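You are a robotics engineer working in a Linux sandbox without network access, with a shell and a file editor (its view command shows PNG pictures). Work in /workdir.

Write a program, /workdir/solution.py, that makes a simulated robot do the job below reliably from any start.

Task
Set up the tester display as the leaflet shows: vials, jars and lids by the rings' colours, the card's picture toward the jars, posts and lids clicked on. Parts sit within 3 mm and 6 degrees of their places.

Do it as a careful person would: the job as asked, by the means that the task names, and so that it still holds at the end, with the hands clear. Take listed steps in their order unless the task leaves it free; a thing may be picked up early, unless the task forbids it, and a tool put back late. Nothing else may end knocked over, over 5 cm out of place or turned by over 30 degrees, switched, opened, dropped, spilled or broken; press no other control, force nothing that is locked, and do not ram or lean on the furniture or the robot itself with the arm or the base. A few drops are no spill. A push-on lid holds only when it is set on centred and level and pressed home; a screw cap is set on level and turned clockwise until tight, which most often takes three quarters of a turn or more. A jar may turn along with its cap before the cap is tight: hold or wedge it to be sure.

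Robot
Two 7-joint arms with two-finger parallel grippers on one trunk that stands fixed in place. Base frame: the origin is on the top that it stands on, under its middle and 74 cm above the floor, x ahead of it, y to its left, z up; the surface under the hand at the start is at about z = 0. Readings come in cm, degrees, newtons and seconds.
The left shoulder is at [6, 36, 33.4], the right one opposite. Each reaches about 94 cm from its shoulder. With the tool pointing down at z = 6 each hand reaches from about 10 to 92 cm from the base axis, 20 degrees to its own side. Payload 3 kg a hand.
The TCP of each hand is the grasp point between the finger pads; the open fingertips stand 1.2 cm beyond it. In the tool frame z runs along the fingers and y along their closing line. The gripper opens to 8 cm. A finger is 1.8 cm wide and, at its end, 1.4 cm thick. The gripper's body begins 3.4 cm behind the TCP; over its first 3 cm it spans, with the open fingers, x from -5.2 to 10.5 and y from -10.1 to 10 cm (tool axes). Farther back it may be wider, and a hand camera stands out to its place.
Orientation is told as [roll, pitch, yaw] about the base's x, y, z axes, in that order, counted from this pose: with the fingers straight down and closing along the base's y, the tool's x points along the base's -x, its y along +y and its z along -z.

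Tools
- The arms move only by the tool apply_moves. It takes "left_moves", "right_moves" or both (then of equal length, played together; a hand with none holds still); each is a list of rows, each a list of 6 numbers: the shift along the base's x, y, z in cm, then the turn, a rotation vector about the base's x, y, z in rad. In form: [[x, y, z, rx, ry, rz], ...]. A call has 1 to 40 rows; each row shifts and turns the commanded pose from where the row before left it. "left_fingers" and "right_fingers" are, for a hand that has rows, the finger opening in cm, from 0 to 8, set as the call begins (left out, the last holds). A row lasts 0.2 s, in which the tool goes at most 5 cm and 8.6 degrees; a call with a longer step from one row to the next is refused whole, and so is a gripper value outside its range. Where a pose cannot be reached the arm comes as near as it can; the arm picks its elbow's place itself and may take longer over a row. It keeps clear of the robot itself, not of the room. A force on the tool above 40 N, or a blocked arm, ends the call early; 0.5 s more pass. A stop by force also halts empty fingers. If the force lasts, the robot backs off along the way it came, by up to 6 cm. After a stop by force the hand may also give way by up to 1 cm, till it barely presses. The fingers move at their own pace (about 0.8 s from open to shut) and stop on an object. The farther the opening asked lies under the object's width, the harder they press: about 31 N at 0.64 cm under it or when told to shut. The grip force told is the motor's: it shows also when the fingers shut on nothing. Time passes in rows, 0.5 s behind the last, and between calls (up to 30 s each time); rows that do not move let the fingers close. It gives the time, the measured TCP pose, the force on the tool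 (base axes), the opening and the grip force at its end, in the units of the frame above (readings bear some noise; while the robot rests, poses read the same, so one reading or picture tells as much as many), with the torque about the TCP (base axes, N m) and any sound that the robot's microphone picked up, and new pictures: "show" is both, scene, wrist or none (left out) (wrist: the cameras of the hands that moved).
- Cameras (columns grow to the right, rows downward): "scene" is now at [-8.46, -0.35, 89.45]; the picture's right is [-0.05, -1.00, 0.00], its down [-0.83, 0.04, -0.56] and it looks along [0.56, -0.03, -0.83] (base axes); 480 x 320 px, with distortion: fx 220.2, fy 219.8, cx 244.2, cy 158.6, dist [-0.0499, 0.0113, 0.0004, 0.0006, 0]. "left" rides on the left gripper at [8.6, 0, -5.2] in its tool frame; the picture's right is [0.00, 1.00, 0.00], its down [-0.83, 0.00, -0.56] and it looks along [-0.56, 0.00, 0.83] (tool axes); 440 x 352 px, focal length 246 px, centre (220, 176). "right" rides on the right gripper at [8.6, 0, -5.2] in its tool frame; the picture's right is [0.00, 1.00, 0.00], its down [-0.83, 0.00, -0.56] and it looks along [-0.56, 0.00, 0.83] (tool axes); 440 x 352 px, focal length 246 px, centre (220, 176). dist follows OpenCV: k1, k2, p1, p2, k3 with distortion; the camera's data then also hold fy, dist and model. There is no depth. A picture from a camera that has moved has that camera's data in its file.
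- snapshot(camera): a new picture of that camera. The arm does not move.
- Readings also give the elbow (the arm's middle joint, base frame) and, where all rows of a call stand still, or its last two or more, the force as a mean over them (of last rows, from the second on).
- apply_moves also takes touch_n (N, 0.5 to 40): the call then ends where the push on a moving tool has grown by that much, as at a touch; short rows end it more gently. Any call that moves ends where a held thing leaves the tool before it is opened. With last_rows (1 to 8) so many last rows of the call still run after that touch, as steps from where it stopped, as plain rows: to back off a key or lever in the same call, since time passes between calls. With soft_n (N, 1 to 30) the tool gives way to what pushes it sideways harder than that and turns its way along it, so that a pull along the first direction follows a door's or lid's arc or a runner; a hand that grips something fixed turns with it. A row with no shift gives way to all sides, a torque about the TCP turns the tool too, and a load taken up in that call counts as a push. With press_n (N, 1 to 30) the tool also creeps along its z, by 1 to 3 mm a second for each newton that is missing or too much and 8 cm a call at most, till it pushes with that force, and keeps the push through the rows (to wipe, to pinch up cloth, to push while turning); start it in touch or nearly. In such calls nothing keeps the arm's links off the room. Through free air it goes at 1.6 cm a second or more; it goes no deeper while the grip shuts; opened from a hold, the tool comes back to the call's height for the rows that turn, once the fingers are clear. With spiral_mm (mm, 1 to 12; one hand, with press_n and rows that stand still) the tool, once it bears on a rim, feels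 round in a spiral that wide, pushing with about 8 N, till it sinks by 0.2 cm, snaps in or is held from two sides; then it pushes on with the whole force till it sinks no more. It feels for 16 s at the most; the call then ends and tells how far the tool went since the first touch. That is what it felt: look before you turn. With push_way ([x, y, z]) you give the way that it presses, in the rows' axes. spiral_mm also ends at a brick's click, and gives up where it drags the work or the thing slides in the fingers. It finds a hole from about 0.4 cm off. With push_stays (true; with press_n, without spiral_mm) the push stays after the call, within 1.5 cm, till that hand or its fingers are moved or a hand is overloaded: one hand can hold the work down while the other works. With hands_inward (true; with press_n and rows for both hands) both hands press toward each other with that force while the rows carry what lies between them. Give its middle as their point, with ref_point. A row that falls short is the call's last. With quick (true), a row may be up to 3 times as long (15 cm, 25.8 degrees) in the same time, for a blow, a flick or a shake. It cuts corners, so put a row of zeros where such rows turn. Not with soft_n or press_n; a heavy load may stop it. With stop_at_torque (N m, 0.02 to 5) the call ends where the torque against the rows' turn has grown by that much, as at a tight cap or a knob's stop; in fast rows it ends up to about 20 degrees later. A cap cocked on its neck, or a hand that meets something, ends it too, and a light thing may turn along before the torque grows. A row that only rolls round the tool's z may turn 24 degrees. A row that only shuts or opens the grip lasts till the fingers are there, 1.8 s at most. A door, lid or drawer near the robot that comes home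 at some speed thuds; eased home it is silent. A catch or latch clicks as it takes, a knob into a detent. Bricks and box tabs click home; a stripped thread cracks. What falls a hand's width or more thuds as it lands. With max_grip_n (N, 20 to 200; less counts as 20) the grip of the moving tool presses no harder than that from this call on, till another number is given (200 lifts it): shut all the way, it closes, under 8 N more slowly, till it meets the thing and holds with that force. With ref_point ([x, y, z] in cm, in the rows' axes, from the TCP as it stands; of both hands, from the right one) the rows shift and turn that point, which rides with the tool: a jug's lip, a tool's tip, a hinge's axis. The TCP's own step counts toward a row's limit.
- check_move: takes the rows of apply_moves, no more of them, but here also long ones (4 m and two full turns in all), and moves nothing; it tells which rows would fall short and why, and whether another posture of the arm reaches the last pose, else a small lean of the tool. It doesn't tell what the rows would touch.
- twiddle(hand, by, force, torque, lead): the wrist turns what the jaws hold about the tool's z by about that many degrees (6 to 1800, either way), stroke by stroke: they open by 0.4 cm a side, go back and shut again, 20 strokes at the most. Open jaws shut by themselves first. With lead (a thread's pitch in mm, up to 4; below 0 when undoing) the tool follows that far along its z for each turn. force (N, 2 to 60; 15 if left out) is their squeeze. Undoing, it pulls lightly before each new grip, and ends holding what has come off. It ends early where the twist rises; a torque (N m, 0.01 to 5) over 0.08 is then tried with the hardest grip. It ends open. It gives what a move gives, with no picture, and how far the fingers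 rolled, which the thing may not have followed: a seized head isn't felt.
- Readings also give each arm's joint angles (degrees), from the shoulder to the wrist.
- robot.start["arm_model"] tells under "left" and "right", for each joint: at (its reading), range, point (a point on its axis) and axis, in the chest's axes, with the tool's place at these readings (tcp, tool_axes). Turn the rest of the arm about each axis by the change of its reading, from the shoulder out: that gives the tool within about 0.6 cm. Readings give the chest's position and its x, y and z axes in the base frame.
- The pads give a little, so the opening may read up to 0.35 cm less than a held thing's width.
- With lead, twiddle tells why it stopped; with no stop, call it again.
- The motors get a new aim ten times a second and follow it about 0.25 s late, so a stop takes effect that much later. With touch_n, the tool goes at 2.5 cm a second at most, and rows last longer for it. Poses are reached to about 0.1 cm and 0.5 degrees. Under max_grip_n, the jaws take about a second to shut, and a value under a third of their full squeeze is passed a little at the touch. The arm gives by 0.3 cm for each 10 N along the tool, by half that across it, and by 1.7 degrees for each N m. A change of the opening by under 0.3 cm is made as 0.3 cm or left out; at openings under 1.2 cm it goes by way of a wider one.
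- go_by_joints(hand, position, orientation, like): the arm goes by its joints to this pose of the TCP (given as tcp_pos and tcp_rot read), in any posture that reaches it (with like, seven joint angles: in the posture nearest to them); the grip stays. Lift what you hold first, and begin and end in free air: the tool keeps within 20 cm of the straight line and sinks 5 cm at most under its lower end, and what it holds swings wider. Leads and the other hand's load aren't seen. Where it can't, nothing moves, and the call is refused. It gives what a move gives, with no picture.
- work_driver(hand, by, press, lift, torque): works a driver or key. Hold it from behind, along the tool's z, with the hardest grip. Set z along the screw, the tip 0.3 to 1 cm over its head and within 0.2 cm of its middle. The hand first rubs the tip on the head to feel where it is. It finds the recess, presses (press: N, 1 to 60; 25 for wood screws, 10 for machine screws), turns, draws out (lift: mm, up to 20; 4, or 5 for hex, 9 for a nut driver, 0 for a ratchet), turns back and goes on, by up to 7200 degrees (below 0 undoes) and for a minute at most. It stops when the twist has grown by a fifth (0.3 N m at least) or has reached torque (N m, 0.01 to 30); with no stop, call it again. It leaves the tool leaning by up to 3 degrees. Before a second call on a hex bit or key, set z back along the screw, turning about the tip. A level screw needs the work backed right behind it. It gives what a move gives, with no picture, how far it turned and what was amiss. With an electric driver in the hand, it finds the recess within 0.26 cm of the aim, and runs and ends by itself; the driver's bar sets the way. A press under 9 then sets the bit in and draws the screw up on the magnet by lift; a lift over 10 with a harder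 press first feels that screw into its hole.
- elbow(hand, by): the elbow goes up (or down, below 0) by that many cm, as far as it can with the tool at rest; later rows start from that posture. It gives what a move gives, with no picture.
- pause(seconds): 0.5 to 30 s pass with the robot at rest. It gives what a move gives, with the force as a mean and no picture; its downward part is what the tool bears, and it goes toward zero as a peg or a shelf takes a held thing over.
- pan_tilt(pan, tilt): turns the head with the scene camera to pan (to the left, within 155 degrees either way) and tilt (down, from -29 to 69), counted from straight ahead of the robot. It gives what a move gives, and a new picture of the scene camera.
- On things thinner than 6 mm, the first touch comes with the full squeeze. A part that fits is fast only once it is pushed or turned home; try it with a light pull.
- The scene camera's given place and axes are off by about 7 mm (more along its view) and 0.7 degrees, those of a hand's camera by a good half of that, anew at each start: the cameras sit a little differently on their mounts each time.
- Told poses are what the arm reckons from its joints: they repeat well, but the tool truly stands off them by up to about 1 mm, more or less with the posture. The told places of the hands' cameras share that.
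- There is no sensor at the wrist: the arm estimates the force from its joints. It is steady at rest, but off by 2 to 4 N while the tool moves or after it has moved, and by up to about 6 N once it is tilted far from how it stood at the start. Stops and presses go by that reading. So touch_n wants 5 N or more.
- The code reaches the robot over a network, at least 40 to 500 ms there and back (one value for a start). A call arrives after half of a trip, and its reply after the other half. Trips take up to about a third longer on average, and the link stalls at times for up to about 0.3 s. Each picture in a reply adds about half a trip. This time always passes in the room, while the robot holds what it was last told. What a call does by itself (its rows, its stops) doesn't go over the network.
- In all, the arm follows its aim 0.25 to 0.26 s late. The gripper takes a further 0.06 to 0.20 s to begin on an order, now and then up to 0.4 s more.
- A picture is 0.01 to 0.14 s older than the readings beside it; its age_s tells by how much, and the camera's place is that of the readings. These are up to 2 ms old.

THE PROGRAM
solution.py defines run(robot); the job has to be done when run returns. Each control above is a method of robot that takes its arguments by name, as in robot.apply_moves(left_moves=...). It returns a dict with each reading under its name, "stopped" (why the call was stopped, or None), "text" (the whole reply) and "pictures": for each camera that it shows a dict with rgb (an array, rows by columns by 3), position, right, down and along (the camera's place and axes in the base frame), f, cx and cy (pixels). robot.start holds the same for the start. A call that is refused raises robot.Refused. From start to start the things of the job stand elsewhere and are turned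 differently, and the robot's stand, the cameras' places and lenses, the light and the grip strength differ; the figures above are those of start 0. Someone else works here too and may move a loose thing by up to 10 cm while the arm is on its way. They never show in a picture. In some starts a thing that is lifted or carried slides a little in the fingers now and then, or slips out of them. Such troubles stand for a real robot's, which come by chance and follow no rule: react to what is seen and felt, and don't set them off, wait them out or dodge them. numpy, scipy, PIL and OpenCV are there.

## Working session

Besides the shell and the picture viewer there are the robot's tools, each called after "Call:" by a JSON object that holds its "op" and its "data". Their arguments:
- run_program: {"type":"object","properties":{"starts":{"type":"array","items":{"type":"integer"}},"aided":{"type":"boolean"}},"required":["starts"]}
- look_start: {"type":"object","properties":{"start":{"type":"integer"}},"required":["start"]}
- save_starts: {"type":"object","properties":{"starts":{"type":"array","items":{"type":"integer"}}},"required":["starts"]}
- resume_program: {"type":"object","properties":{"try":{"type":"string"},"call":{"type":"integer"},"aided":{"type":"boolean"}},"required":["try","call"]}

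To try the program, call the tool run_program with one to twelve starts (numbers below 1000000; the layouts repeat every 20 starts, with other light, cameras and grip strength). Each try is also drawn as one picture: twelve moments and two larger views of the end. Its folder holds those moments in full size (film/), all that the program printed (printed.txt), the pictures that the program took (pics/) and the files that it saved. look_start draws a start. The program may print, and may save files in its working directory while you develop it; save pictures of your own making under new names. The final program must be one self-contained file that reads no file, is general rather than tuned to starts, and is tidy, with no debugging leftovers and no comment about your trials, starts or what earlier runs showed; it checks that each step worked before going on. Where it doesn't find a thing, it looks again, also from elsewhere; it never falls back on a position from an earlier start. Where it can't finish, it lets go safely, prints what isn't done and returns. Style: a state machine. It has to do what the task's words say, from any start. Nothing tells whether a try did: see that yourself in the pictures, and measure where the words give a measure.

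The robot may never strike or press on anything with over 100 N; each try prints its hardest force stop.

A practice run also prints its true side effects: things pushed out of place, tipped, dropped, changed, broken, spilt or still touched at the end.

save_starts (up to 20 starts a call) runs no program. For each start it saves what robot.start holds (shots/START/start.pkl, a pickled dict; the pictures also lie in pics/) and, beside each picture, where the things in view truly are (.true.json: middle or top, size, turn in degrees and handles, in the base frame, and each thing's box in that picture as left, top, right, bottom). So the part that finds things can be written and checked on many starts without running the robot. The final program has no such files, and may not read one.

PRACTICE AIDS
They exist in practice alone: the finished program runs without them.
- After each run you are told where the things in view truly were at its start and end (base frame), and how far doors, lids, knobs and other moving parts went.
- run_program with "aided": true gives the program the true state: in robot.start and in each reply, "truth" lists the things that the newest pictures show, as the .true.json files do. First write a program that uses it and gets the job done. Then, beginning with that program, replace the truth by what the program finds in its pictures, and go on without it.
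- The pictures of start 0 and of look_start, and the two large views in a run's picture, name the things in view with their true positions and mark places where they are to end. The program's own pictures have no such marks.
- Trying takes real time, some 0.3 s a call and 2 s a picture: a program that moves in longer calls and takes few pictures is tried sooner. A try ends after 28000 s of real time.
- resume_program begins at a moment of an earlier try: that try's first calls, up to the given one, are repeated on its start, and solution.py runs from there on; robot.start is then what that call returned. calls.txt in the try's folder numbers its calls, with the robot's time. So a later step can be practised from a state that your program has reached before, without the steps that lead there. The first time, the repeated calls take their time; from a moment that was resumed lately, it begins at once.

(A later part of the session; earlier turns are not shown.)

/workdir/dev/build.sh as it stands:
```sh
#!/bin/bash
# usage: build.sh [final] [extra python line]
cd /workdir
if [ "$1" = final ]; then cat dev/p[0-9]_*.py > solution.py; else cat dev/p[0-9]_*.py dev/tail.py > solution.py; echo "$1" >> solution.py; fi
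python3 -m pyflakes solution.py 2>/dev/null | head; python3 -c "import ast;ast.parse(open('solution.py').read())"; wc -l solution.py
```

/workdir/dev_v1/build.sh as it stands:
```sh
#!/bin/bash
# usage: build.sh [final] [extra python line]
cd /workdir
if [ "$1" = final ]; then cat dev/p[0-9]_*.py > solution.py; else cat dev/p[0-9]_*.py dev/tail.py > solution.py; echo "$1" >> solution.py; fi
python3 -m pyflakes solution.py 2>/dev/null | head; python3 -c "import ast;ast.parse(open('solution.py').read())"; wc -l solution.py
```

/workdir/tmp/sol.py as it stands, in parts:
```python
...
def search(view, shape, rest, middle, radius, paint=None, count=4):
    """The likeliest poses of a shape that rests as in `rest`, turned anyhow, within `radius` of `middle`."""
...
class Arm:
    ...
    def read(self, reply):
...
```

View /workdir/tmp/a.png

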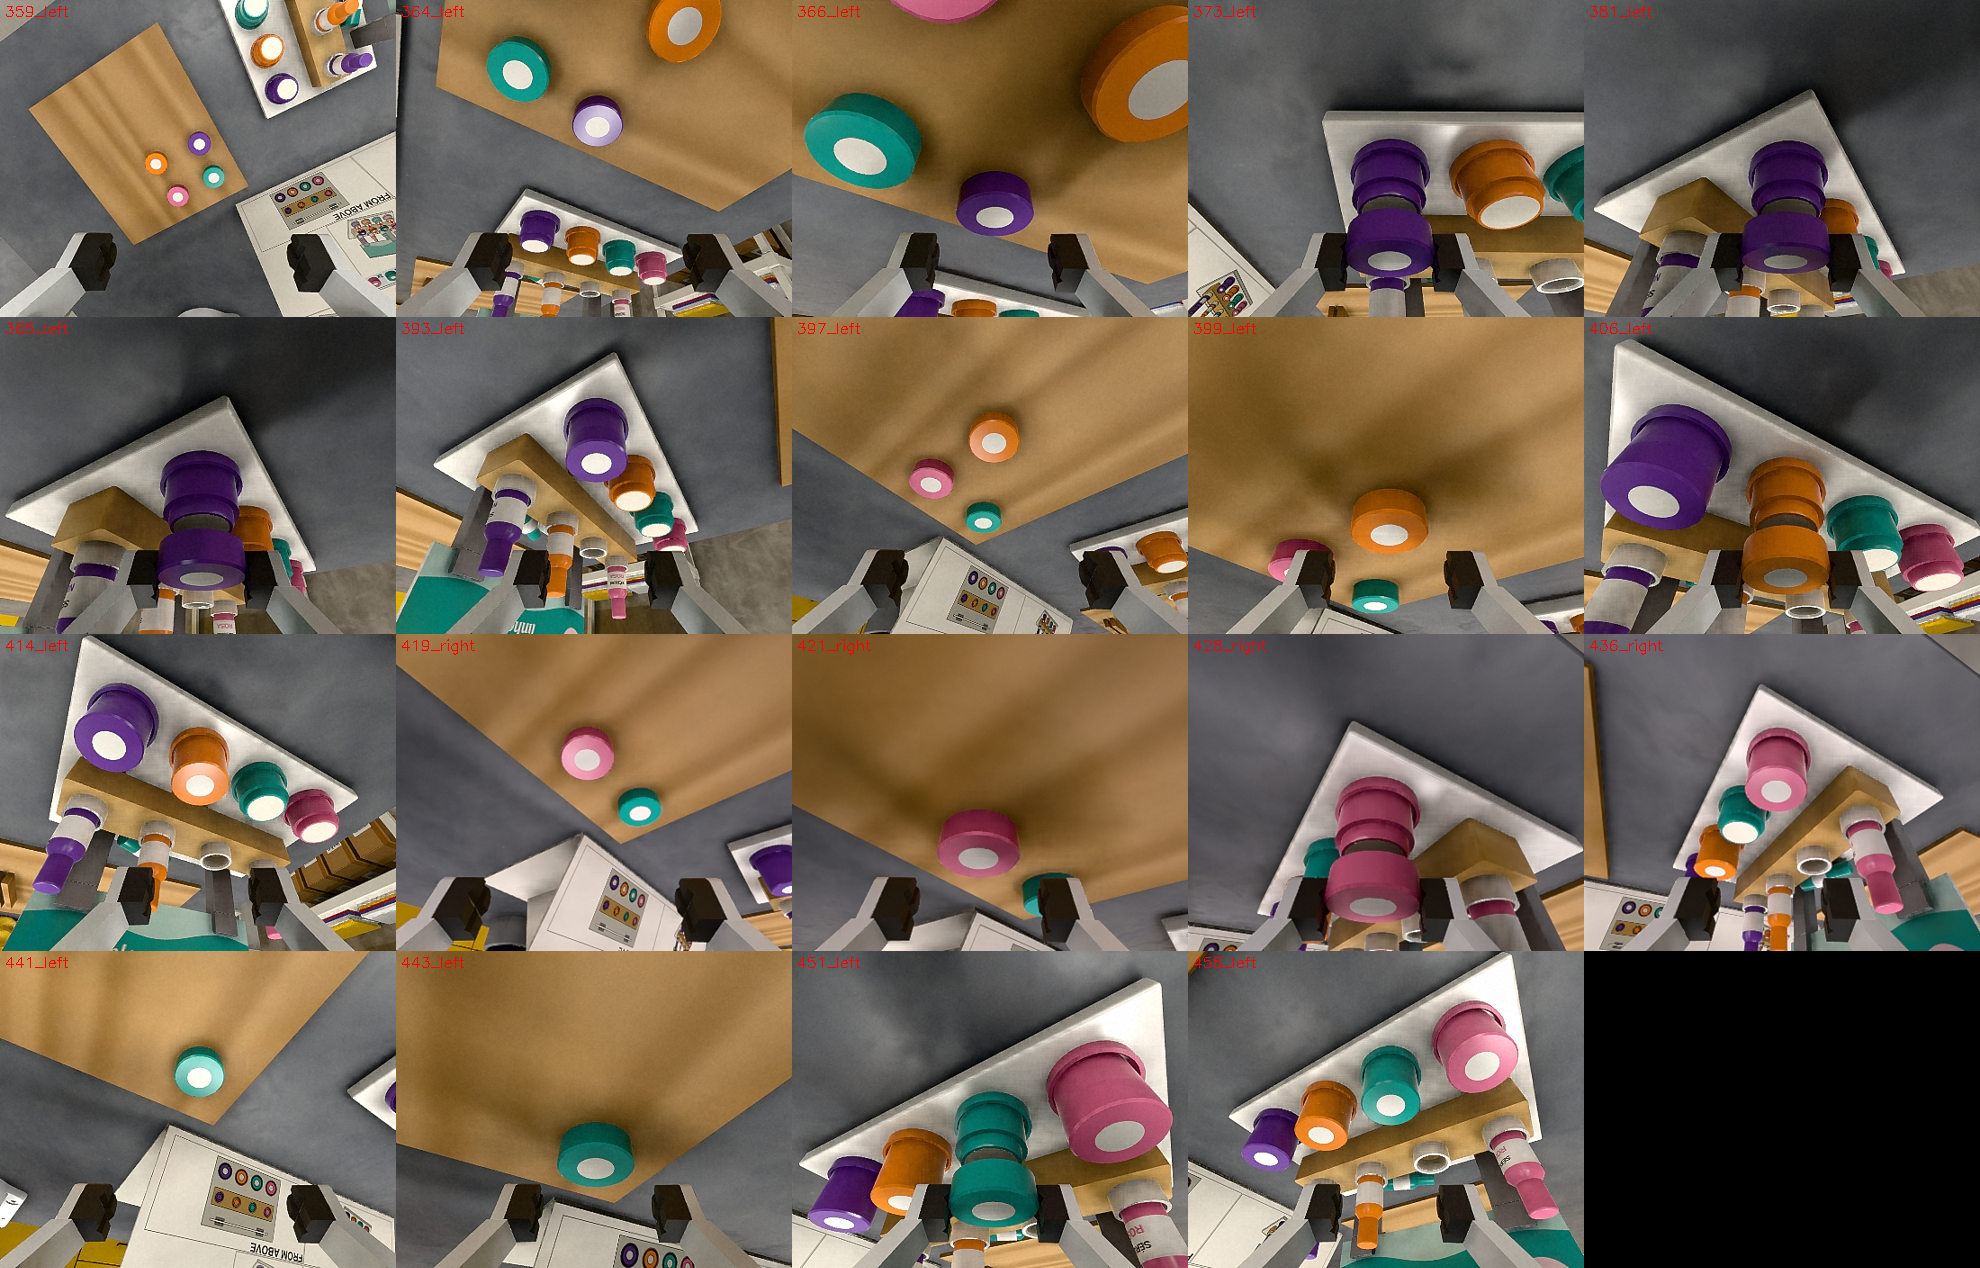

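```bash
cd /workdir/dev; grep "held\|== press\|== release\|press_n': 30\|touch_n': 7\|match.*\(jar\|plinth\)" /workdir/runs/014_start3/log.txt | cut -c1-200 | sed 's/J \[.*ez//'; tail -17 /workdir/runs/014_start3/log.txt | cut -c1-150 | head -3
```

```text
[328   557s r 450]   held purple lid q0.90 v0.92 meas [ 0.09 -0.01 -0.07 -0.05  1.4  -0.01] sd [0.11 0.06 0.09 0.77 0.77 0.94] used [ 0.03 -0.   -0.04 -0.01  0.29  0.  ]
[328   557s r 450]   match 4 plinth q0.97 v0.33 (53.93,-6.32,0.08) y176.5 t0.2 d [ 0.06  0.01 -0.05]
[328   557s r 450]   match 4 purple jar q0.95 v0.39 (45.49,-0.41,1.47) y-93.5 t0.3 d [-0.08 -0.1   0.01]
[330   560s r 453]     apply l 6 {'touch_n': 7.0} [45.49, -0.5, 5.98] [0.1, -8.1, -93.3] F [-0.2, 0.3, -1.5] g 3.67  58.19 STOP stopped in row 4 (left hand): the force
[336   566s r 461]   held purple lid q0.92 v0.94 meas [ 0.2  -0.04 -0.07  0.3   6.78 -0.07] sd [0.11 0.06 0.09 0.78 0.75 0.93] used [ 0.2  -0.04 -0.07  0.3   6.78 -0.07]
[336   566s r 461]   match 5 plinth q0.95 v0.48 (53.89,-6.34,0.09) y176.4 t0.0 d [-0.03 -0.03  0.01]
[336   566s r 461]   match 5 purple jar q0.94 v0.47 (45.57,-0.34,1.50) y-93.6 t0.3 d [0.1  0.08 0.01]
[340   569s r 465]   held purple lid q0.90 v0.92 meas [-0.07  0.01  0.01  0.   -0.63  0.01] sd [0.11 0.06 0.09 0.77 0.75 0.93] used [-0.03  0.    0.    0.   -0.31  0.  ]
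[340   569s r 465]   match 6 plinth q0.98 v0.51 (53.88,-6.34,0.10) y176.5 t0.1 d [-0.01  0.01  0.01]
[340   569s r 465]   match 6 purple jar q0.87 v0.59 (45.55,-0.33,1.52) y-93.5 t0.3 d [-0.  0.  0.]
[342   572s r 469]     apply l 6 {'touch_n': 7.0} [45.6, -0.31, 5.48] [0.3, -15.0, -33.8] F [-0.7, 0.8, 2.0] g 3.67  57.8 STOP stopped in row 6 (left hand): the force o
[342   572s r 469] == press purple lid h0.21 off [-0.03  0.02]
[343   574s r 473]     apply l 7 {'press_n': 30, 'push_way': [0, 0, -1]} [45.67, -0.37, 5.16] [0.2, -15.5, -33.7] F [-7.1, 5.7, 31.7] g 3.67  57.5  HEARD snap
[344   576s r 476] == release purple lid h-0.08 off [-0.    0.02]
[347   578s r 479]   match 7 plinth q0.94 v0.46 (53.88,-6.42,0.06) y176.5 t0.0 d [ 0.   -0.08 -0.04]
[347   578s r 479]   match 7 purple jar q0.00 v0.00 (45.54,-0.42,1.47) y-93.5 t0.3 d [0. 0. 0.]
[360   601s r 501]   held orange lid q0.92 v0.92 meas [ 0.1  -0.03 -0.07 -0.06  0.59  0.03] sd [0.11 0.06 0.09 0.77 0.76 0.94] used [ 0.04 -0.01 -0.03 -0.01  0.12  0.  ]
[360   601s r 501]   match 10 plinth q0.96 v0.50 (53.92,-6.38,0.05) y176.5 t0.0 d [ 0.04  0.03 -0.01]
[360   601s r 501]   match 10 orange jar q0.93 v0.38 (51.37,-0.68,1.50) y-123.8 t0.3 d [0.02 0.04 0.05]
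[362   604s r 505]     apply l 6 {'touch_n': 7.0} [51.51, -0.71, 5.46] [0.0, -8.0, -63.7] F [-0.1, 0.6, 3.4] g 3.66  56.11 STOP stopped in row 6 (left hand): the for
[362   604s r 505] == press orange lid h0.15 off [ 0.13 -0.02]
[363   606s r 509]     apply l 7 {'press_n': 30, 'push_way': [0, 0, -1]} [51.49, -0.75, 5.28] [0.5, -8.4, -63.6] F [-8.1, 7.2, 30.1] g 3.66  55.99  HEARD snap
[364   608s r 512] == release orange lid h0.02 off [ 0.08 -0.04]
[367   610s r 514]   match 11 plinth q0.97 v0.57 (53.89,-6.38,0.04) y176.5 t0.0 d [-0.03  0.   -0.01]
[367   610s r 514]   match 11 orange jar q0.00 v0.00 (51.36,-0.67,1.49) y-123.9 t0.2 d [0. 0. 0.]
[381   637s r 537]   held pink lid q0.89 v0.93 meas [ 0.17 -0.   -0.06 -0.13  0.87  0.04] sd [0.11 0.06 0.08 0.76 0.73 0.92] used [ 0.07 -0.   -0.02 -0.02  0.19  0.  ]
[381   637s r 537]   match 14 plinth q0.93 v0.42 (54.02,-6.30,0.10) y176.3 t0.1 d [0.13 0.08 0.06]
[381   637s r 537]   match 14 pink jar q0.92 v0.42 (62.95,-1.31,1.53) y-123.7 t0.1 d [-0.1   0.06  0.02]
[383   640s r 542]     apply r 6 {'touch_n': 7.0} [62.99, -1.25, 5.56] [0.1, -7.9, -153.7] F [1.1, 0.3, 2.4] g 3.66  49.29 STOP stopped in row 6 (right hand): the for
[383   640s r 542] == press pink lid h0.15 off [0.1  0.08]
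[384   642s r 546]     apply r 7 {'press_n': 30, 'push_way': [0, 0, -1]} [63.14, -1.26, 5.29] [0.0, -7.6, -153.7] F [-5.2, -4.7, 27.9] g 3.64  49.21  HEARD snap
[385   644s r 549] == release pink lid h-0.13 off [ 0.04 -0.03]
[388   646s r 552]   match 15 plinth q0.94 v0.47 (54.04,-6.26,0.10) y176.3 t0.2 d [0.02 0.04 0.  ]
[388   646s r 552]   match 15 pink jar q0.00 v0.00 (62.97,-1.28,1.56) y-123.8 t0.1 d [0. 0. 0.]
[402   672s r 575]   held teal lid q0.93 v0.94 meas [ 0.11  0.02 -0.07 -0.14  1.    0.02] sd [0.11 0.06 0.09 0.77 0.75 0.94] used [ 0.04  0.01 -0.03 -0.02  0.21  0.  ]
[402   672s r 575]   match 18 plinth q0.95 v0.49 (53.92,-6.36,0.09) y176.5 t0.1 d [-0.12 -0.1  -0.01]
[402   672s r 576]   match 18 teal jar q0.95 v0.38 (57.07,-1.03,1.53) y-93.5 t0.1 d [-0.07  0.02  0.03]
[404   675s r 580]     apply l 6 {'touch_n': 7.0} [57.03, -1.11, 5.48] [0.1, -8.1, -123.8] F [0.6, 0.1, 1.5] g 3.7  53.19 STOP stopped in row 6 (left hand): the for
[404   675s r 580] == press teal lid h0.14 off [-0.02 -0.05]
[405   677s r 584]     apply l 7 {'press_n': 30, 'push_way': [0, 0, -1]} [57.23, -1.17, 5.28] [0.3, -8.3, -123.9] F [-10.0, 5.0, 30.2] g 3.7  53.0  HEARD snap
[406   679s r 588] == release teal lid h-0.01 off [ 0.03 -0.02]
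[409   681s r 591]   match 19 plinth q0.93 v0.55 (53.88,-6.38,0.06) y176.5 t0.1 d [-0.04 -0.02 -0.03]
[409   681s r 591]   match 19 teal jar q0.00 v0.00 (57.04,-1.05,1.48) y-93.5 t0.2 d [0. 0. 0.]
[411   688s r 595] END plinth False 0.91 (array([53.88, -6.38,  1.54]), '(53.88,-6.38,0.06) y176.5 t0.1')
[411   688s r 595] END post True 0.97 (array([ 60.44, -13.89,   5.46]), '(60.43,-13.90,1.46) y176.5 t0.1')
[411   688s r 595] END post True 0.92 (array([ 46.46, -13.03,   5.48]), '(46.45,-13.03,1.48) y176.5 t0.1')
```

```bash
cd /workdir; dev/build.sh "_STOP = lambda job, name: job.setbacks > 8"
```

```text
1778 solution.py
```

Call:
{"op": "run_program", "data": {"starts": [4,5,6,7,8,9,10,11]}}

```text
start 4: the program ran to its end; ended at 364 s after 221 calls; force stops 0; side effects: tester vial purple is still touched; picture: runs/015_start4/film.png
truly, at the start (base frame, cm): display plinth middle [54.3, -6.2, 1.3], turned 170.0 degrees; display riser middle [48.9, -32.8, 2.6], turned -99.0 degrees; header card middle [35.8, -38.0, 4.8], turned 92.0 degrees; pink serum vial middle [67.3, -27.6, 3.2], turned 4.0 degrees; pink cream jar middle [67.6, 11.1, 1.6], turned -6.0 degrees; teal serum vial middle [54.3, -48.0, 3.8], turned 68.0 degrees; teal cream jar middle [64.5, 21.8, 1.9], turned -22.0 degrees; orange serum vial middle [58.3, -28.5, 3.8], turned -167.0 degrees; orange cream jar middle [52.0, 15.5, 2.2], turned 90.0 degrees; purple serum vial middle [66.6, -43.5, 1.1], turned -90.0 degrees; purple cream jar middle [52.0, 22.7, 2.2], turned 90.0 degrees; card post middle [41.0, 30.5, 4.6], turned 90.0 degrees; card post middle [52.0, 30.5, 4.6], turned 90.0 degrees; pink jar lid middle [38.0, 22.7, 1.3], turned 90.0 degrees; teal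 jar lid middle [38.8, 14.6, 1.3], turned 178.0 degrees; orange jar lid middle [45.0, 22.7, 1.3], turned 90.0 degrees
truly, at the end (base frame, cm): display plinth middle [54.2, -6.1, 1.3], turned 169.0 degrees; display riser middle [54.0, -7.5, 3.4], turned -11.0 degrees; header card middle [52.9, -13.1, 11.8], turned 169.0 degrees; pink serum vial middle [67.3, -27.6, 3.2], turned 4.0 degrees; teal serum vial middle [54.2, -48.0, 3.8], turned 68.0 degrees; orange serum vial middle [58.2, -28.5, 3.8], turned -167.0 degrees; orange cream jar middle [52.0, 15.5, 2.2], turned 90.0 degrees; purple serum vial middle [45.3, -5.4, 8.6], turned -134.0 degrees; purple cream jar middle [52.0, 22.7, 2.2], turned 90.0 degrees; card post middle [59.8, -14.4, 5.4], turned -10.0 degrees; card post middle [46.0, -11.8, 5.4], turned -10.0 degrees; pink jar lid middle [38.0, 22.7, 1.3], turned 90.0 degrees; teal jar lid middle [38.8, 14.6, 1.3], turned 178.0 degrees; orange jar lid middle [45.0, 22.7, 1.3], turned 90.0 degrees; purple jar lid middle [45.0, 15.5, 1.3], turned 90.0 degrees; display leaflet middle [19.3, 2.4, 13.3], turned 94.0 degrees
post: set
insert (post): it stands on the rim of its seat
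post: set
size_up (riser): it is not where it was
riser: set
card: set
grasp (purple vial): it is not in the fingers, which stand 2.03 cm apart
grasp (purple vial): it is not in the fingers, which stand 2.03 cm apart
grasp (purple vial): it is not in the fingers, which stand 2.03 cm apart
align (purple vial): the plinth is not seen where it stood
align (purple vial): the plinth is not seen where it stood
align (purple vial): the plinth is not seen where it stood
insert (purple vial): it stands on the rim of its seat
stopped early
calls 221 pics 47 sim 364s real 361s

start 5: the program ran to its end; ended at 651 s after 421 calls; force stops 1, the hardest at 43 N; side effects: none; picture: runs/015_start5/film.png
truly, at the start (base frame, cm): display plinth middle [49.4, 10.5, 1.3], turned 176.0 degrees; display riser middle [65.5, -15.6, 2.4], turned -100.0 degrees; header card middle [36.2, -22.5, 4.8], turned 90.0 degrees; pink serum vial middle [53.6, -21.1, 3.8], turned 64.0 degrees; pink cream jar middle [67.1, 35.5, 1.6], turned 4.0 degrees; teal serum vial middle [52.7, -30.4, 3.8], turned 130.0 degrees; teal cream jar middle [60.8, 38.6, 2.2], turned 43.0 degrees; orange serum vial middle [54.1, -14.2, 3.8], turned 113.0 degrees; orange cream jar middle [52.0, 30.5, 2.2], turned 90.0 degrees; purple serum vial middle [58.0, -25.3, 3.8], turned 90.0 degrees; purple cream jar middle [52.0, 37.7, 2.2], turned 90.0 degrees; card post middle [41.0, 45.5, 4.6], turned 90.0 degrees; card post middle [52.0, 45.5, 4.6], turned 90.0 degrees; pink jar lid middle [38.0, 37.7, 1.3], turned 90.0 degrees; teal jar lid middle [38.0, 30.5, 1.3], turned 90.0 degrees; orange jar lid middle [45.0, 37.7, 1.3], turned 90.0 degrees
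truly, at the end (base frame, cm): display plinth middle [49.4, 10.5, 1.3], turned 176.0 degrees; display riser middle [49.4, 9.1, 3.4], turned -4.0 degrees; header card middle [48.9, 3.4, 11.8], turned 176.0 degrees; pink serum vial middle [58.0, 8.6, 7.4], turned 77.0 degrees; pink cream jar middle [58.4, 15.4, 3.0], turned -9.0 degrees; teal serum vial middle [52.3, 9.0, 7.4], turned 121.0 degrees; teal cream jar middle [52.6, 15.8, 3.0], turned 77.0 degrees; orange serum vial middle [46.5, 9.4, 7.4], turned 122.0 degrees; orange cream jar middle [46.9, 16.1, 3.0], turned 74.0 degrees; purple serum vial middle [40.7, 9.8, 7.4], turned 91.0 degrees; purple cream jar middle [41.1, 16.6, 3.0], turned 55.0 degrees; card post middle [41.9, 3.8, 5.4], turned -4.0 degrees; card post middle [55.9, 2.9, 5.4], turned -3.0 degrees; pink jar lid middle [58.4, 15.4, 4.5], turned 141.0 degrees; teal jar lid middle [52.6, 15.8, 4.5], turned -173.0 degrees; orange jar lid middle [46.9, 16.1, 4.5], turned 116.0 degrees
post: set
post: set
riser: set
card: set
orange vial: set
pink vial: set
purple vial: set
teal vial: set
orange jar: set
pink jar: set
teal jar: set
purple jar: set
orange lid: set
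insert (purple lid): it stands on the rim of its seat
purple lid: set
insert (teal lid): it stands on the rim of its seat
align (teal lid): the right hand was stopped: stopped in row 3 (right hand): the force on the tool passed its limit at 43 N (the readings are from after the stop); the commanded pose is now the measured one
pink lid: set
teal lid: set
The display is set up.
calls 421 pics 86 sim 651s real 689s

start 6: the program ran to its end; ended at 652 s after 393 calls; force stops 0; side effects: none; picture: runs/015_start6/film.png
truly, at the start (base frame, cm): display plinth middle [55.5, 8.9, 1.3], turned 166.0 degrees; display riser middle [46.5, -22.5, 2.6], turned 90.0 degrees; header card middle [36.2, -22.5, 4.8], turned 90.0 degrees; pink serum vial middle [54.1, -20.8, 3.8], turned -143.0 degrees; pink cream jar middle [58.8, 30.9, 2.2], turned -173.0 degrees; teal serum vial middle [62.1, -27.1, 3.8], turned 103.0 degrees; teal cream jar middle [68.4, 35.4, 1.6], turned 37.0 degrees; orange serum vial middle [54.4, -12.6, 3.8], turned -8.0 degrees; orange cream jar middle [52.8, 31.2, 2.2], turned 93.0 degrees; purple serum vial middle [58.0, -25.3, 3.8], turned 90.0 degrees; purple cream jar middle [52.4, 38.3, 2.2], turned 93.0 degrees; card post middle [41.0, 45.5, 4.6], turned 93.0 degrees; card post middle [52.0, 46.1, 4.6], turned 93.0 degrees; pink jar lid middle [38.4, 37.6, 1.3], turned 93.0 degrees; teal jar lid middle [38.8, 30.4, 1.3], turned 93.0 degrees; orange jar lid middle [45.4, 38.0, 1.3], turned 93.0 degrees
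truly, at the end (base frame, cm): display plinth middle [55.5, 8.9, 1.3], turned 166.0 degrees; display riser middle [55.2, 7.5, 3.4], turned -14.0 degrees; header card middle [53.7, 2.0, 11.8], turned 166.0 degrees; pink serum vial middle [63.7, 5.5, 7.4], turned -95.0 degrees; pink cream jar middle [65.2, 12.1, 3.0], turned 169.0 degrees; teal serum vial middle [58.0, 6.9, 7.4], turned 152.0 degrees; teal cream jar middle [59.6, 13.4, 3.0], turned 9.0 degrees; orange serum vial middle [52.4, 8.3, 7.4], turned 18.0 degrees; orange cream jar middle [54.0, 14.9, 3.0], turned 99.0 degrees; purple serum vial middle [46.7, 9.7, 7.4], turned 88.0 degrees; purple cream jar middle [48.4, 16.3, 3.0], turned 71.0 degrees; card post middle [47.0, 3.7, 5.4], turned -14.0 degrees; card post middle [60.5, 0.3, 5.4], turned 166.0 degrees; pink jar lid middle [65.2, 12.1, 4.5], turned 114.0 degrees; teal jar lid middle [59.6, 13.4, 4.5], turned 80.0 degrees; orange jar lid middle [54.0, 14.9, 4.5], turned 135.0 degrees
insert (post): it stands on the rim of its seat
post: set
post: set
riser: set
card: set
orange vial: set
pink vial: set
purple vial: set
teal vial: set
purple jar: set
teal jar: set
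orange jar: set
pink jar: set
purple lid: set
orange lid: set
teal lid: set
pink lid: set
The display is set up.
calls 393 pics 82 sim 652s real 654s

start 7: the program ran to its end; ended at 854 s after 486 calls; force stops 0; side effects: none; picture: runs/015_start7/film.png
truly, at the start (base frame, cm): display plinth middle [52.7, 0.0, 1.3], turned -167.0 degrees; display riser middle [42.6, -34.5, 2.6], turned -84.0 degrees; header card middle [36.2, -32.5, 4.8], turned 90.0 degrees; pink serum vial middle [53.8, -28.5, 3.8], turned 37.0 degrees; pink cream jar middle [68.5, 16.5, 1.6], turned 53.0 degrees; teal serum vial middle [67.5, -35.6, 3.2], turned 11.0 degrees; teal cream jar middle [59.0, 27.7, 2.2], turned 90.0 degrees; orange serum vial middle [58.5, -26.4, 3.8], turned -74.0 degrees; orange cream jar middle [52.0, 20.5, 2.2], turned 90.0 degrees; purple serum vial middle [54.5, -34.7, 3.8], turned -103.0 degrees; purple cream jar middle [50.0, 28.2, 2.2], turned 39.0 degrees; card post middle [41.0, 35.5, 4.6], turned 90.0 degrees; card post middle [52.0, 35.5, 4.6], turned 90.0 degrees; pink jar lid middle [38.0, 27.7, 1.3], turned 90.0 degrees; teal jar lid middle [38.0, 20.5, 1.3], turned 90.0 degrees; orange jar lid middle [43.7, 27.8, 1.3], turned -13.0 degrees
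truly, at the end (base frame, cm): display plinth middle [52.4, 0.4, 1.3], turned -166.0 degrees; display riser middle [52.8, -0.9, 3.4], turned -165.0 degrees; header card middle [54.2, -6.5, 11.8], turned -165.0 degrees; pink serum vial middle [61.2, 1.4, 7.4], turned -17.0 degrees; pink cream jar middle [59.5, 7.9, 3.0], turned 44.0 degrees; teal serum vial middle [55.6, -0.2, 7.4], turned 28.0 degrees; teal cream jar middle [53.8, 6.4, 3.0], turned 138.0 degrees; orange serum vial middle [49.9, -1.7, 7.4], turned -87.0 degrees; orange cream jar middle [48.2, 5.0, 3.0], turned 77.0 degrees; purple serum vial middle [44.4, -3.2, 7.4], turned -70.0 degrees; purple cream jar middle [42.6, 3.5, 3.0], turned 10.0 degrees; card post middle [47.4, -8.2, 5.4], turned 15.0 degrees; card post middle [61.0, -4.7, 5.4], turned -166.0 degrees; pink jar lid middle [59.5, 7.9, 4.5], turned -34.0 degrees; teal jar lid middle [53.8, 6.4, 4.5], turned 165.0 degrees; orange jar lid middle [48.2, 5.0, 4.5], turned 54.0 degrees
insert (post): it stands on the rim of its seat
post: set
post: set
riser: set
card: set
purple vial: set
pink vial: set
orange vial: set
insert (teal vial): it is not in the fingers, which stand 0.00 cm apart
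orange jar: set
pink jar: set
teal jar: set
purple jar: set
purple lid: set
orange lid: set
insert (pink lid): it stands on the rim of its seat
pink lid: set
insert (teal lid): it stands on the rim of its seat
teal lid: set
Not done: teal vial
calls 486 pics 102 sim 854s real 826s

start 8: the program ran to its end; ended at 612 s after 411 calls; force stops 1, the hardest at 40 N; side effects: none; picture: runs/015_start8/film.png
truly, at the start (base frame, cm): display plinth middle [45.0, -1.8, 1.3], turned 88.0 degrees; display riser middle [43.5, -27.1, 2.6], turned 76.0 degrees; header card middle [36.2, -32.5, 4.8], turned 90.0 degrees; pink serum vial middle [66.8, -30.1, 1.1], turned -88.0 degrees; pink cream jar middle [59.9, 21.2, 2.2], turned -148.0 degrees; teal serum vial middle [58.0, -44.5, 3.8], turned 60.0 degrees; teal cream jar middle [61.1, 28.2, 2.2], turned 89.0 degrees; orange serum vial middle [66.8, -24.9, 3.2], turned -35.0 degrees; orange cream jar middle [51.4, 19.8, 2.2], turned 90.0 degrees; purple serum vial middle [66.9, -35.1, 3.2], turned 129.0 degrees; purple cream jar middle [55.6, 27.0, 2.2], turned 90.0 degrees; card post middle [40.4, 34.8, 4.6], turned 90.0 degrees; card post middle [51.4, 34.8, 4.6], turned 90.0 degrees; pink jar lid middle [38.6, 25.1, 1.3], turned -159.0 degrees; teal jar lid middle [37.9, 18.3, 1.3], turned -116.0 degrees; orange jar lid middle [44.4, 27.0, 1.3], turned 90.0 degrees
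truly, at the end (base frame, cm): display plinth middle [45.0, -1.8, 1.3], turned 88.0 degrees; display riser middle [43.7, -1.8, 3.4], turned 88.0 degrees; header card middle [37.9, -1.6, 11.8], turned 88.0 degrees; pink serum vial middle [43.4, -10.5, 7.4], turned 38.0 degrees; pink cream jar middle [50.2, -10.8, 3.0], turned -174.0 degrees; teal serum vial middle [43.6, -4.7, 7.4], turned 104.0 degrees; teal cream jar middle [50.4, -4.9, 3.0], turned 54.0 degrees; orange serum vial middle [43.8, 1.0, 7.4], turned -11.0 degrees; orange cream jar middle [50.6, 0.8, 3.0], turned 74.0 degrees; purple serum vial middle [44.0, 6.8, 7.4], turned 171.0 degrees; purple cream jar middle [50.7, 6.7, 3.0], turned 73.0 degrees; card post middle [37.7, -8.6, 5.4], turned 88.0 degrees; card post middle [38.2, 5.4, 5.4], turned 88.0 degrees; pink jar lid middle [50.2, -10.8, 4.5], turned 172.0 degrees; teal jar lid middle [50.4, -4.9, 4.5], turned -143.0 degrees; orange jar lid middle [50.6, 0.8, 4.5], turned 64.0 degrees
insert (post): it stands on the rim of its seat
post: set
insert (post): it stands on the rim of its seat
post: set
riser: set
card: set
grasp (pink vial): it is not in the fingers, which stand 2.02 cm apart
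insert (pink vial): it stands on the rim of its seat
pink vial: set
purple vial: set
teal vial: set
orange vial: set
orange jar: set
pink jar: set
purple jar: set
teal jar: set
insert (purple lid): it stands on the rim of its seat
purple lid: set
orange lid: set
pink lid: set
teal lid: set
The display is set up.
calls 411 pics 85 sim 612s real 639s

start 9: the program ran to its end; ended at 706 s after 374 calls; force stops 0; side effects: none; picture: runs/015_start9/film.png
truly, at the start (base frame, cm): display plinth middle [51.3, 8.3, 1.3], turned 87.0 degrees; display riser middle [44.5, -22.5, 2.6], turned -71.0 degrees; header card middle [36.2, -22.5, 4.8], turned 90.0 degrees; pink serum vial middle [57.0, -19.3, 3.8], turned -134.0 degrees; pink cream jar middle [64.1, 26.1, 1.9], turned -37.0 degrees; teal serum vial middle [59.1, -39.0, 1.1], turned 3.0 degrees; teal cream jar middle [59.0, 37.7, 2.2], turned 90.0 degrees; orange serum vial middle [61.8, -14.9, 3.8], turned -94.0 degrees; orange cream jar middle [53.1, 26.9, 2.2], turned 50.0 degrees; purple serum vial middle [65.5, -26.2, 3.2], turned 147.0 degrees; purple cream jar middle [52.0, 37.7, 2.2], turned 90.0 degrees; card post middle [41.0, 45.5, 4.6], turned 90.0 degrees; card post middle [52.0, 45.5, 4.6], turned 90.0 degrees; pink jar lid middle [38.0, 37.7, 1.3], turned 90.0 degrees; teal jar lid middle [38.0, 30.5, 1.3], turned 90.0 degrees; orange jar lid middle [45.1, 35.6, 1.3], turned -13.0 degrees
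truly, at the end (base frame, cm): display plinth middle [51.4, 8.3, 1.3], turned 87.0 degrees; display riser middle [44.5, -22.5, 2.6], turned -72.0 degrees; header card middle [44.3, 8.7, 11.8], turned 87.0 degrees; pink serum vial middle [57.0, -19.3, 3.8], turned -134.0 degrees; pink cream jar middle [56.4, -0.6, 3.0], turned -58.0 degrees; teal serum vial middle [59.1, -39.0, 1.1], turned 3.0 degrees; teal cream jar middle [56.7, 5.2, 3.0], turned 52.0 degrees; orange serum vial middle [61.8, -14.9, 3.8], turned -94.0 degrees; orange cream jar middle [57.0, 11.0, 3.0], turned 30.0 degrees; purple serum vial middle [65.5, -26.2, 3.2], turned 147.0 degrees; card post middle [44.7, 15.7, 5.4], turned 87.0 degrees; card post middle [44.0, 1.7, 5.4], turned 87.0 degrees; pink jar lid middle [56.4, -0.6, 4.5], turned 61.0 degrees; teal jar lid middle [56.7, 5.2, 4.5], turned -6.0 degrees; orange jar lid middle [57.0, 11.0, 4.5], turned -37.0 degrees; purple jar lid middle [57.4, 16.7, 4.5], turned -132.0 degrees
post: set
post: set
size_up (riser): it is not where it was
card: set
purple jar: set
teal jar: set
orange jar: set
pink jar: set
orange lid: set
purple lid: set
insert (teal lid): it stands on the rim of its seat
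teal lid: set
pink lid: set
Not done: riser, pink vial, teal vial, orange vial, purple vial
calls 374 pics 80 sim 706s real 641s

start 10: the program ran to its end; ended at 700 s after 402 calls; force stops 0; side effects: none; picture: runs/015_start10/film.png
truly, at the start (base frame, cm): display plinth middle [56.3, -2.3, 1.3], turned -85.0 degrees; display riser middle [46.0, -31.7, 2.6], turned 88.0 degrees; header card middle [35.7, -31.5, 4.8], turned 88.0 degrees; pink serum vial middle [67.3, -27.6, 3.2], turned -117.0 degrees; pink cream jar middle [61.0, 18.0, 2.2], turned 57.0 degrees; teal serum vial middle [52.7, -38.1, 3.8], turned -3.0 degrees; teal cream jar middle [67.7, 22.7, 1.6], turned -143.0 degrees; orange serum vial middle [61.2, -24.3, 3.8], turned 119.0 degrees; orange cream jar middle [52.0, 20.5, 2.2], turned 90.0 degrees; purple serum vial middle [66.0, -36.7, 3.2], turned 115.0 degrees; purple cream jar middle [54.1, 26.6, 2.2], turned 178.0 degrees; card post middle [41.0, 35.5, 4.6], turned 90.0 degrees; card post middle [52.0, 35.5, 4.6], turned 90.0 degrees; pink jar lid middle [38.0, 27.7, 1.3], turned 90.0 degrees; teal jar lid middle [38.0, 20.5, 1.3], turned 90.0 degrees; orange jar lid middle [45.0, 27.7, 1.3], turned 90.0 degrees
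truly, at the end (base frame, cm): display plinth middle [56.3, -2.2, 1.3], turned -85.0 degrees; display riser middle [57.6, -2.1, 3.4], turned -85.0 degrees; header card middle [63.3, -1.4, 11.8], turned -85.0 degrees; pink serum vial middle [56.8, 6.6, 7.4], turned -99.0 degrees; pink cream jar middle [50.1, 5.9, 3.0], turned 108.0 degrees; teal serum vial middle [57.3, 0.8, 7.4], turned 33.0 degrees; teal cream jar middle [50.6, 0.2, 3.0], turned -108.0 degrees; orange serum vial middle [57.9, -4.9, 7.4], turned 138.0 degrees; orange cream jar middle [51.1, -5.7, 3.0], turned 65.0 degrees; purple serum vial middle [58.4, -10.7, 7.4], turned 168.0 degrees; purple cream jar middle [51.6, -11.5, 3.0], turned 147.0 degrees; card post middle [64.0, -8.5, 5.4], turned 95.0 degrees; card post middle [62.7, 5.4, 5.4], turned 96.0 degrees; pink jar lid middle [50.1, 5.9, 4.5], turned 23.0 degrees; teal jar lid middle [50.6, 0.2, 4.5], turned -1.0 degrees; orange jar lid middle [51.1, -5.7, 4.5], turned 90.0 degrees
post: set
post: set
riser: set
card: set
teal vial: set
purple vial: set
pink vial: set
orange vial: set
orange jar: set
purple jar: set
pink jar: set
teal jar: set
insert (purple lid): it stands on the rim of its seat
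purple lid: set
insert (orange lid): it stands on the rim of its seat
orange lid: set
insert (pink lid): it stands on the rim of its seat
pink lid: set
teal lid: set
The display is set up.
calls 402 pics 83 sim 700s real 697s

start 11: the program ran to its end; ended at 758 s after 463 calls; force stops 0; side effects: none; picture: runs/015_start11/film.png
truly, at the start (base frame, cm): display plinth middle [52.1, -6.9, 1.3], turned 151.0 degrees; display riser middle [42.4, -34.0, 2.6], turned -85.0 degrees; header card middle [36.2, -37.5, 4.8], turned 90.0 degrees; pink serum vial middle [55.1, -33.4, 3.8], turned 84.0 degrees; pink cream jar middle [64.9, 20.2, 1.6], turned -37.0 degrees; teal serum vial middle [60.1, -49.4, 3.8], turned -54.0 degrees; teal cream jar middle [59.0, 22.7, 2.2], turned 90.0 degrees; orange serum vial middle [57.2, -27.2, 3.8], turned -109.0 degrees; orange cream jar middle [52.0, 15.5, 2.2], turned 90.0 degrees; purple serum vial middle [65.6, -38.5, 3.2], turned 116.0 degrees; purple cream jar middle [52.8, 24.5, 2.2], turned -142.0 degrees; card post middle [41.0, 30.5, 4.6], turned 90.0 degrees; card post middle [52.0, 30.5, 4.6], turned 90.0 degrees; pink jar lid middle [38.0, 22.7, 1.3], turned 90.0 degrees; teal jar lid middle [38.0, 15.5, 1.3], turned 90.0 degrees; orange jar lid middle [45.0, 22.7, 1.3], turned 90.0 degrees
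truly, at the end (base frame, cm): display plinth middle [52.2, -6.9, 1.3], turned 151.0 degrees; display riser middle [51.6, -8.1, 3.4], turned 151.0 degrees; header card middle [48.7, -13.1, 11.8], turned 151.0 degrees; pink serum vial middle [59.2, -12.3, 7.4], turned -130.0 degrees; pink cream jar middle [62.4, -6.3, 3.0], turned -57.0 degrees; teal serum vial middle [54.2, -9.5, 7.4], turned 2.0 degrees; teal cream jar middle [57.3, -3.4, 3.0], turned 55.0 degrees; orange serum vial middle [49.1, -6.7, 7.4], turned -35.0 degrees; orange cream jar middle [52.3, -0.7, 3.0], turned 25.0 degrees; purple serum vial middle [44.0, -3.9, 7.4], turned 165.0 degrees; purple cream jar middle [47.2, 2.1, 3.0], turned 162.0 degrees; card post middle [54.9, -16.5, 5.4], turned 151.0 degrees; card post middle [42.6, -9.7, 5.4], turned -29.0 degrees; pink jar lid middle [62.4, -6.3, 4.5], turned 75.0 degrees; teal jar lid middle [57.3, -3.4, 4.5], turned 42.0 degrees; orange jar lid middle [52.3, -0.7, 4.5], turned 130.0 degrees
post: set
post: set
size_up (riser): it is not where it was
size_up (riser): it is not where it was
riser: set
card: set
grasp (pink vial): it is not in the fingers, which stand 1.47 cm apart
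insert (pink vial): it stands on the rim of its seat
pink vial: set
purple vial: set
orange vial: set
teal vial: set
carry (orange jar): the left hand was stopped: stopped in row 1 (left hand): the held thing left the tool; the commanded pose is now the measured one
purple jar: set
teal jar: set
pink jar: set
orange jar: set
purple lid: set
insert (teal lid): it stands on the rim of its seat
teal lid: set
orange lid: set
pink lid: set
The display is set up.
calls 463 pics 97 sim 758s real 774s
```

```bash
cd /workdir/dev; cat > ins.py <<'EOF'
import re,sys,glob,numpy as np
kind=sys.argv[2]
for d in sorted(glob.glob(f'/workdir/runs/{sys.argv[1]}*'),key=lambda d:int(d.split('start')[1])):
    L=open(d+'/log.txt').read().split('\n'); held=''; base=''
    for i,l in enumerate(L):
        if ' held ' in l and 'meas' in l: held=re.search(r'q\S+',l).group()+' m'+re.search(r'meas (\[.*?\])',l).group(1); 
        if ' match ' in l and ('plinth' in l or kind=='lid' and 'jar' in l or kind=='vial' and 'riser' in l): base=re.sub(r'.*match ','',l); base=re.sub(r'\(.*d ','d',base)
        if '== insert' in l and kind in l:
            out=[]
            for m in L[i+1:i+14]:
                if 'touch_n' in m and not out:
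                    r=re.search(r"\} \[(.*?)\] \[(.*?)\]",m); out.append(m.split('apply ')[1][0]+' rot['+r.group(2)+']')
                if 'spiral' in m and 'apply' in m: out.append('SPIRAL')
                if '==' in m:
                    out.append(re.sub(r'.*== (\w{3})\w* .*?(h-?\d|$)',r'\1 \2',m))
                    if 'release' in m or 'recover' in m: break
            print(d.split('start')[1],re.sub(r'\s+',' ',' '.join([held,'|',base,'|']+out)))
EOF
python3 ins.py 015 lid
```

```text
5 q0.83 m[ 0.13 -0.02 -0.04 0.21 1.19 -0.04] | 67 orange jar q0.84 v0.35 d[ 0.07 -0.01 0.06] | l rot[0.4, -8.1, -93.6] pre h0.24 off [ 0.07 -0.04] rel h0.00 off [ 0.01 -0. ]
5 q0.84 m[ 0.08 -0.01 -0.02 0.05 1.14 -0.05] | 71 purple jar q0.95 v0.40 d[ 0.03 -0.03 0.04] | l rot[0.1, -8.5, -93.7] rec h0.65 off [ 0. -0.01]
5 q0.86 m[ 0.01 -0.04 -0.01 0.5 -0.36 -0.18] | 73 purple jar q0.84 v0.61 d[ 0.06 -0.05 -0.05] | l rot[0.4, -15.1, -33.7] SPIRAL pre h0.09 off [-0.14 0.12] rel h0.09 off [-0.14 0.12]Traceback (most recent call last):
  File "/workdir/dev/ins.py", line 6, in <module>
    if ' held ' in l and 'meas' in l: held=re.search(r'q\S+',l).group()+' m'+re.search(r'meas (\[.*?\])',l).group(1);
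                                           ^^^^^^^^^^^^^^^^^^^^^^^^^^
AttributeError: 'NoneType' object has no attribute 'group'
```

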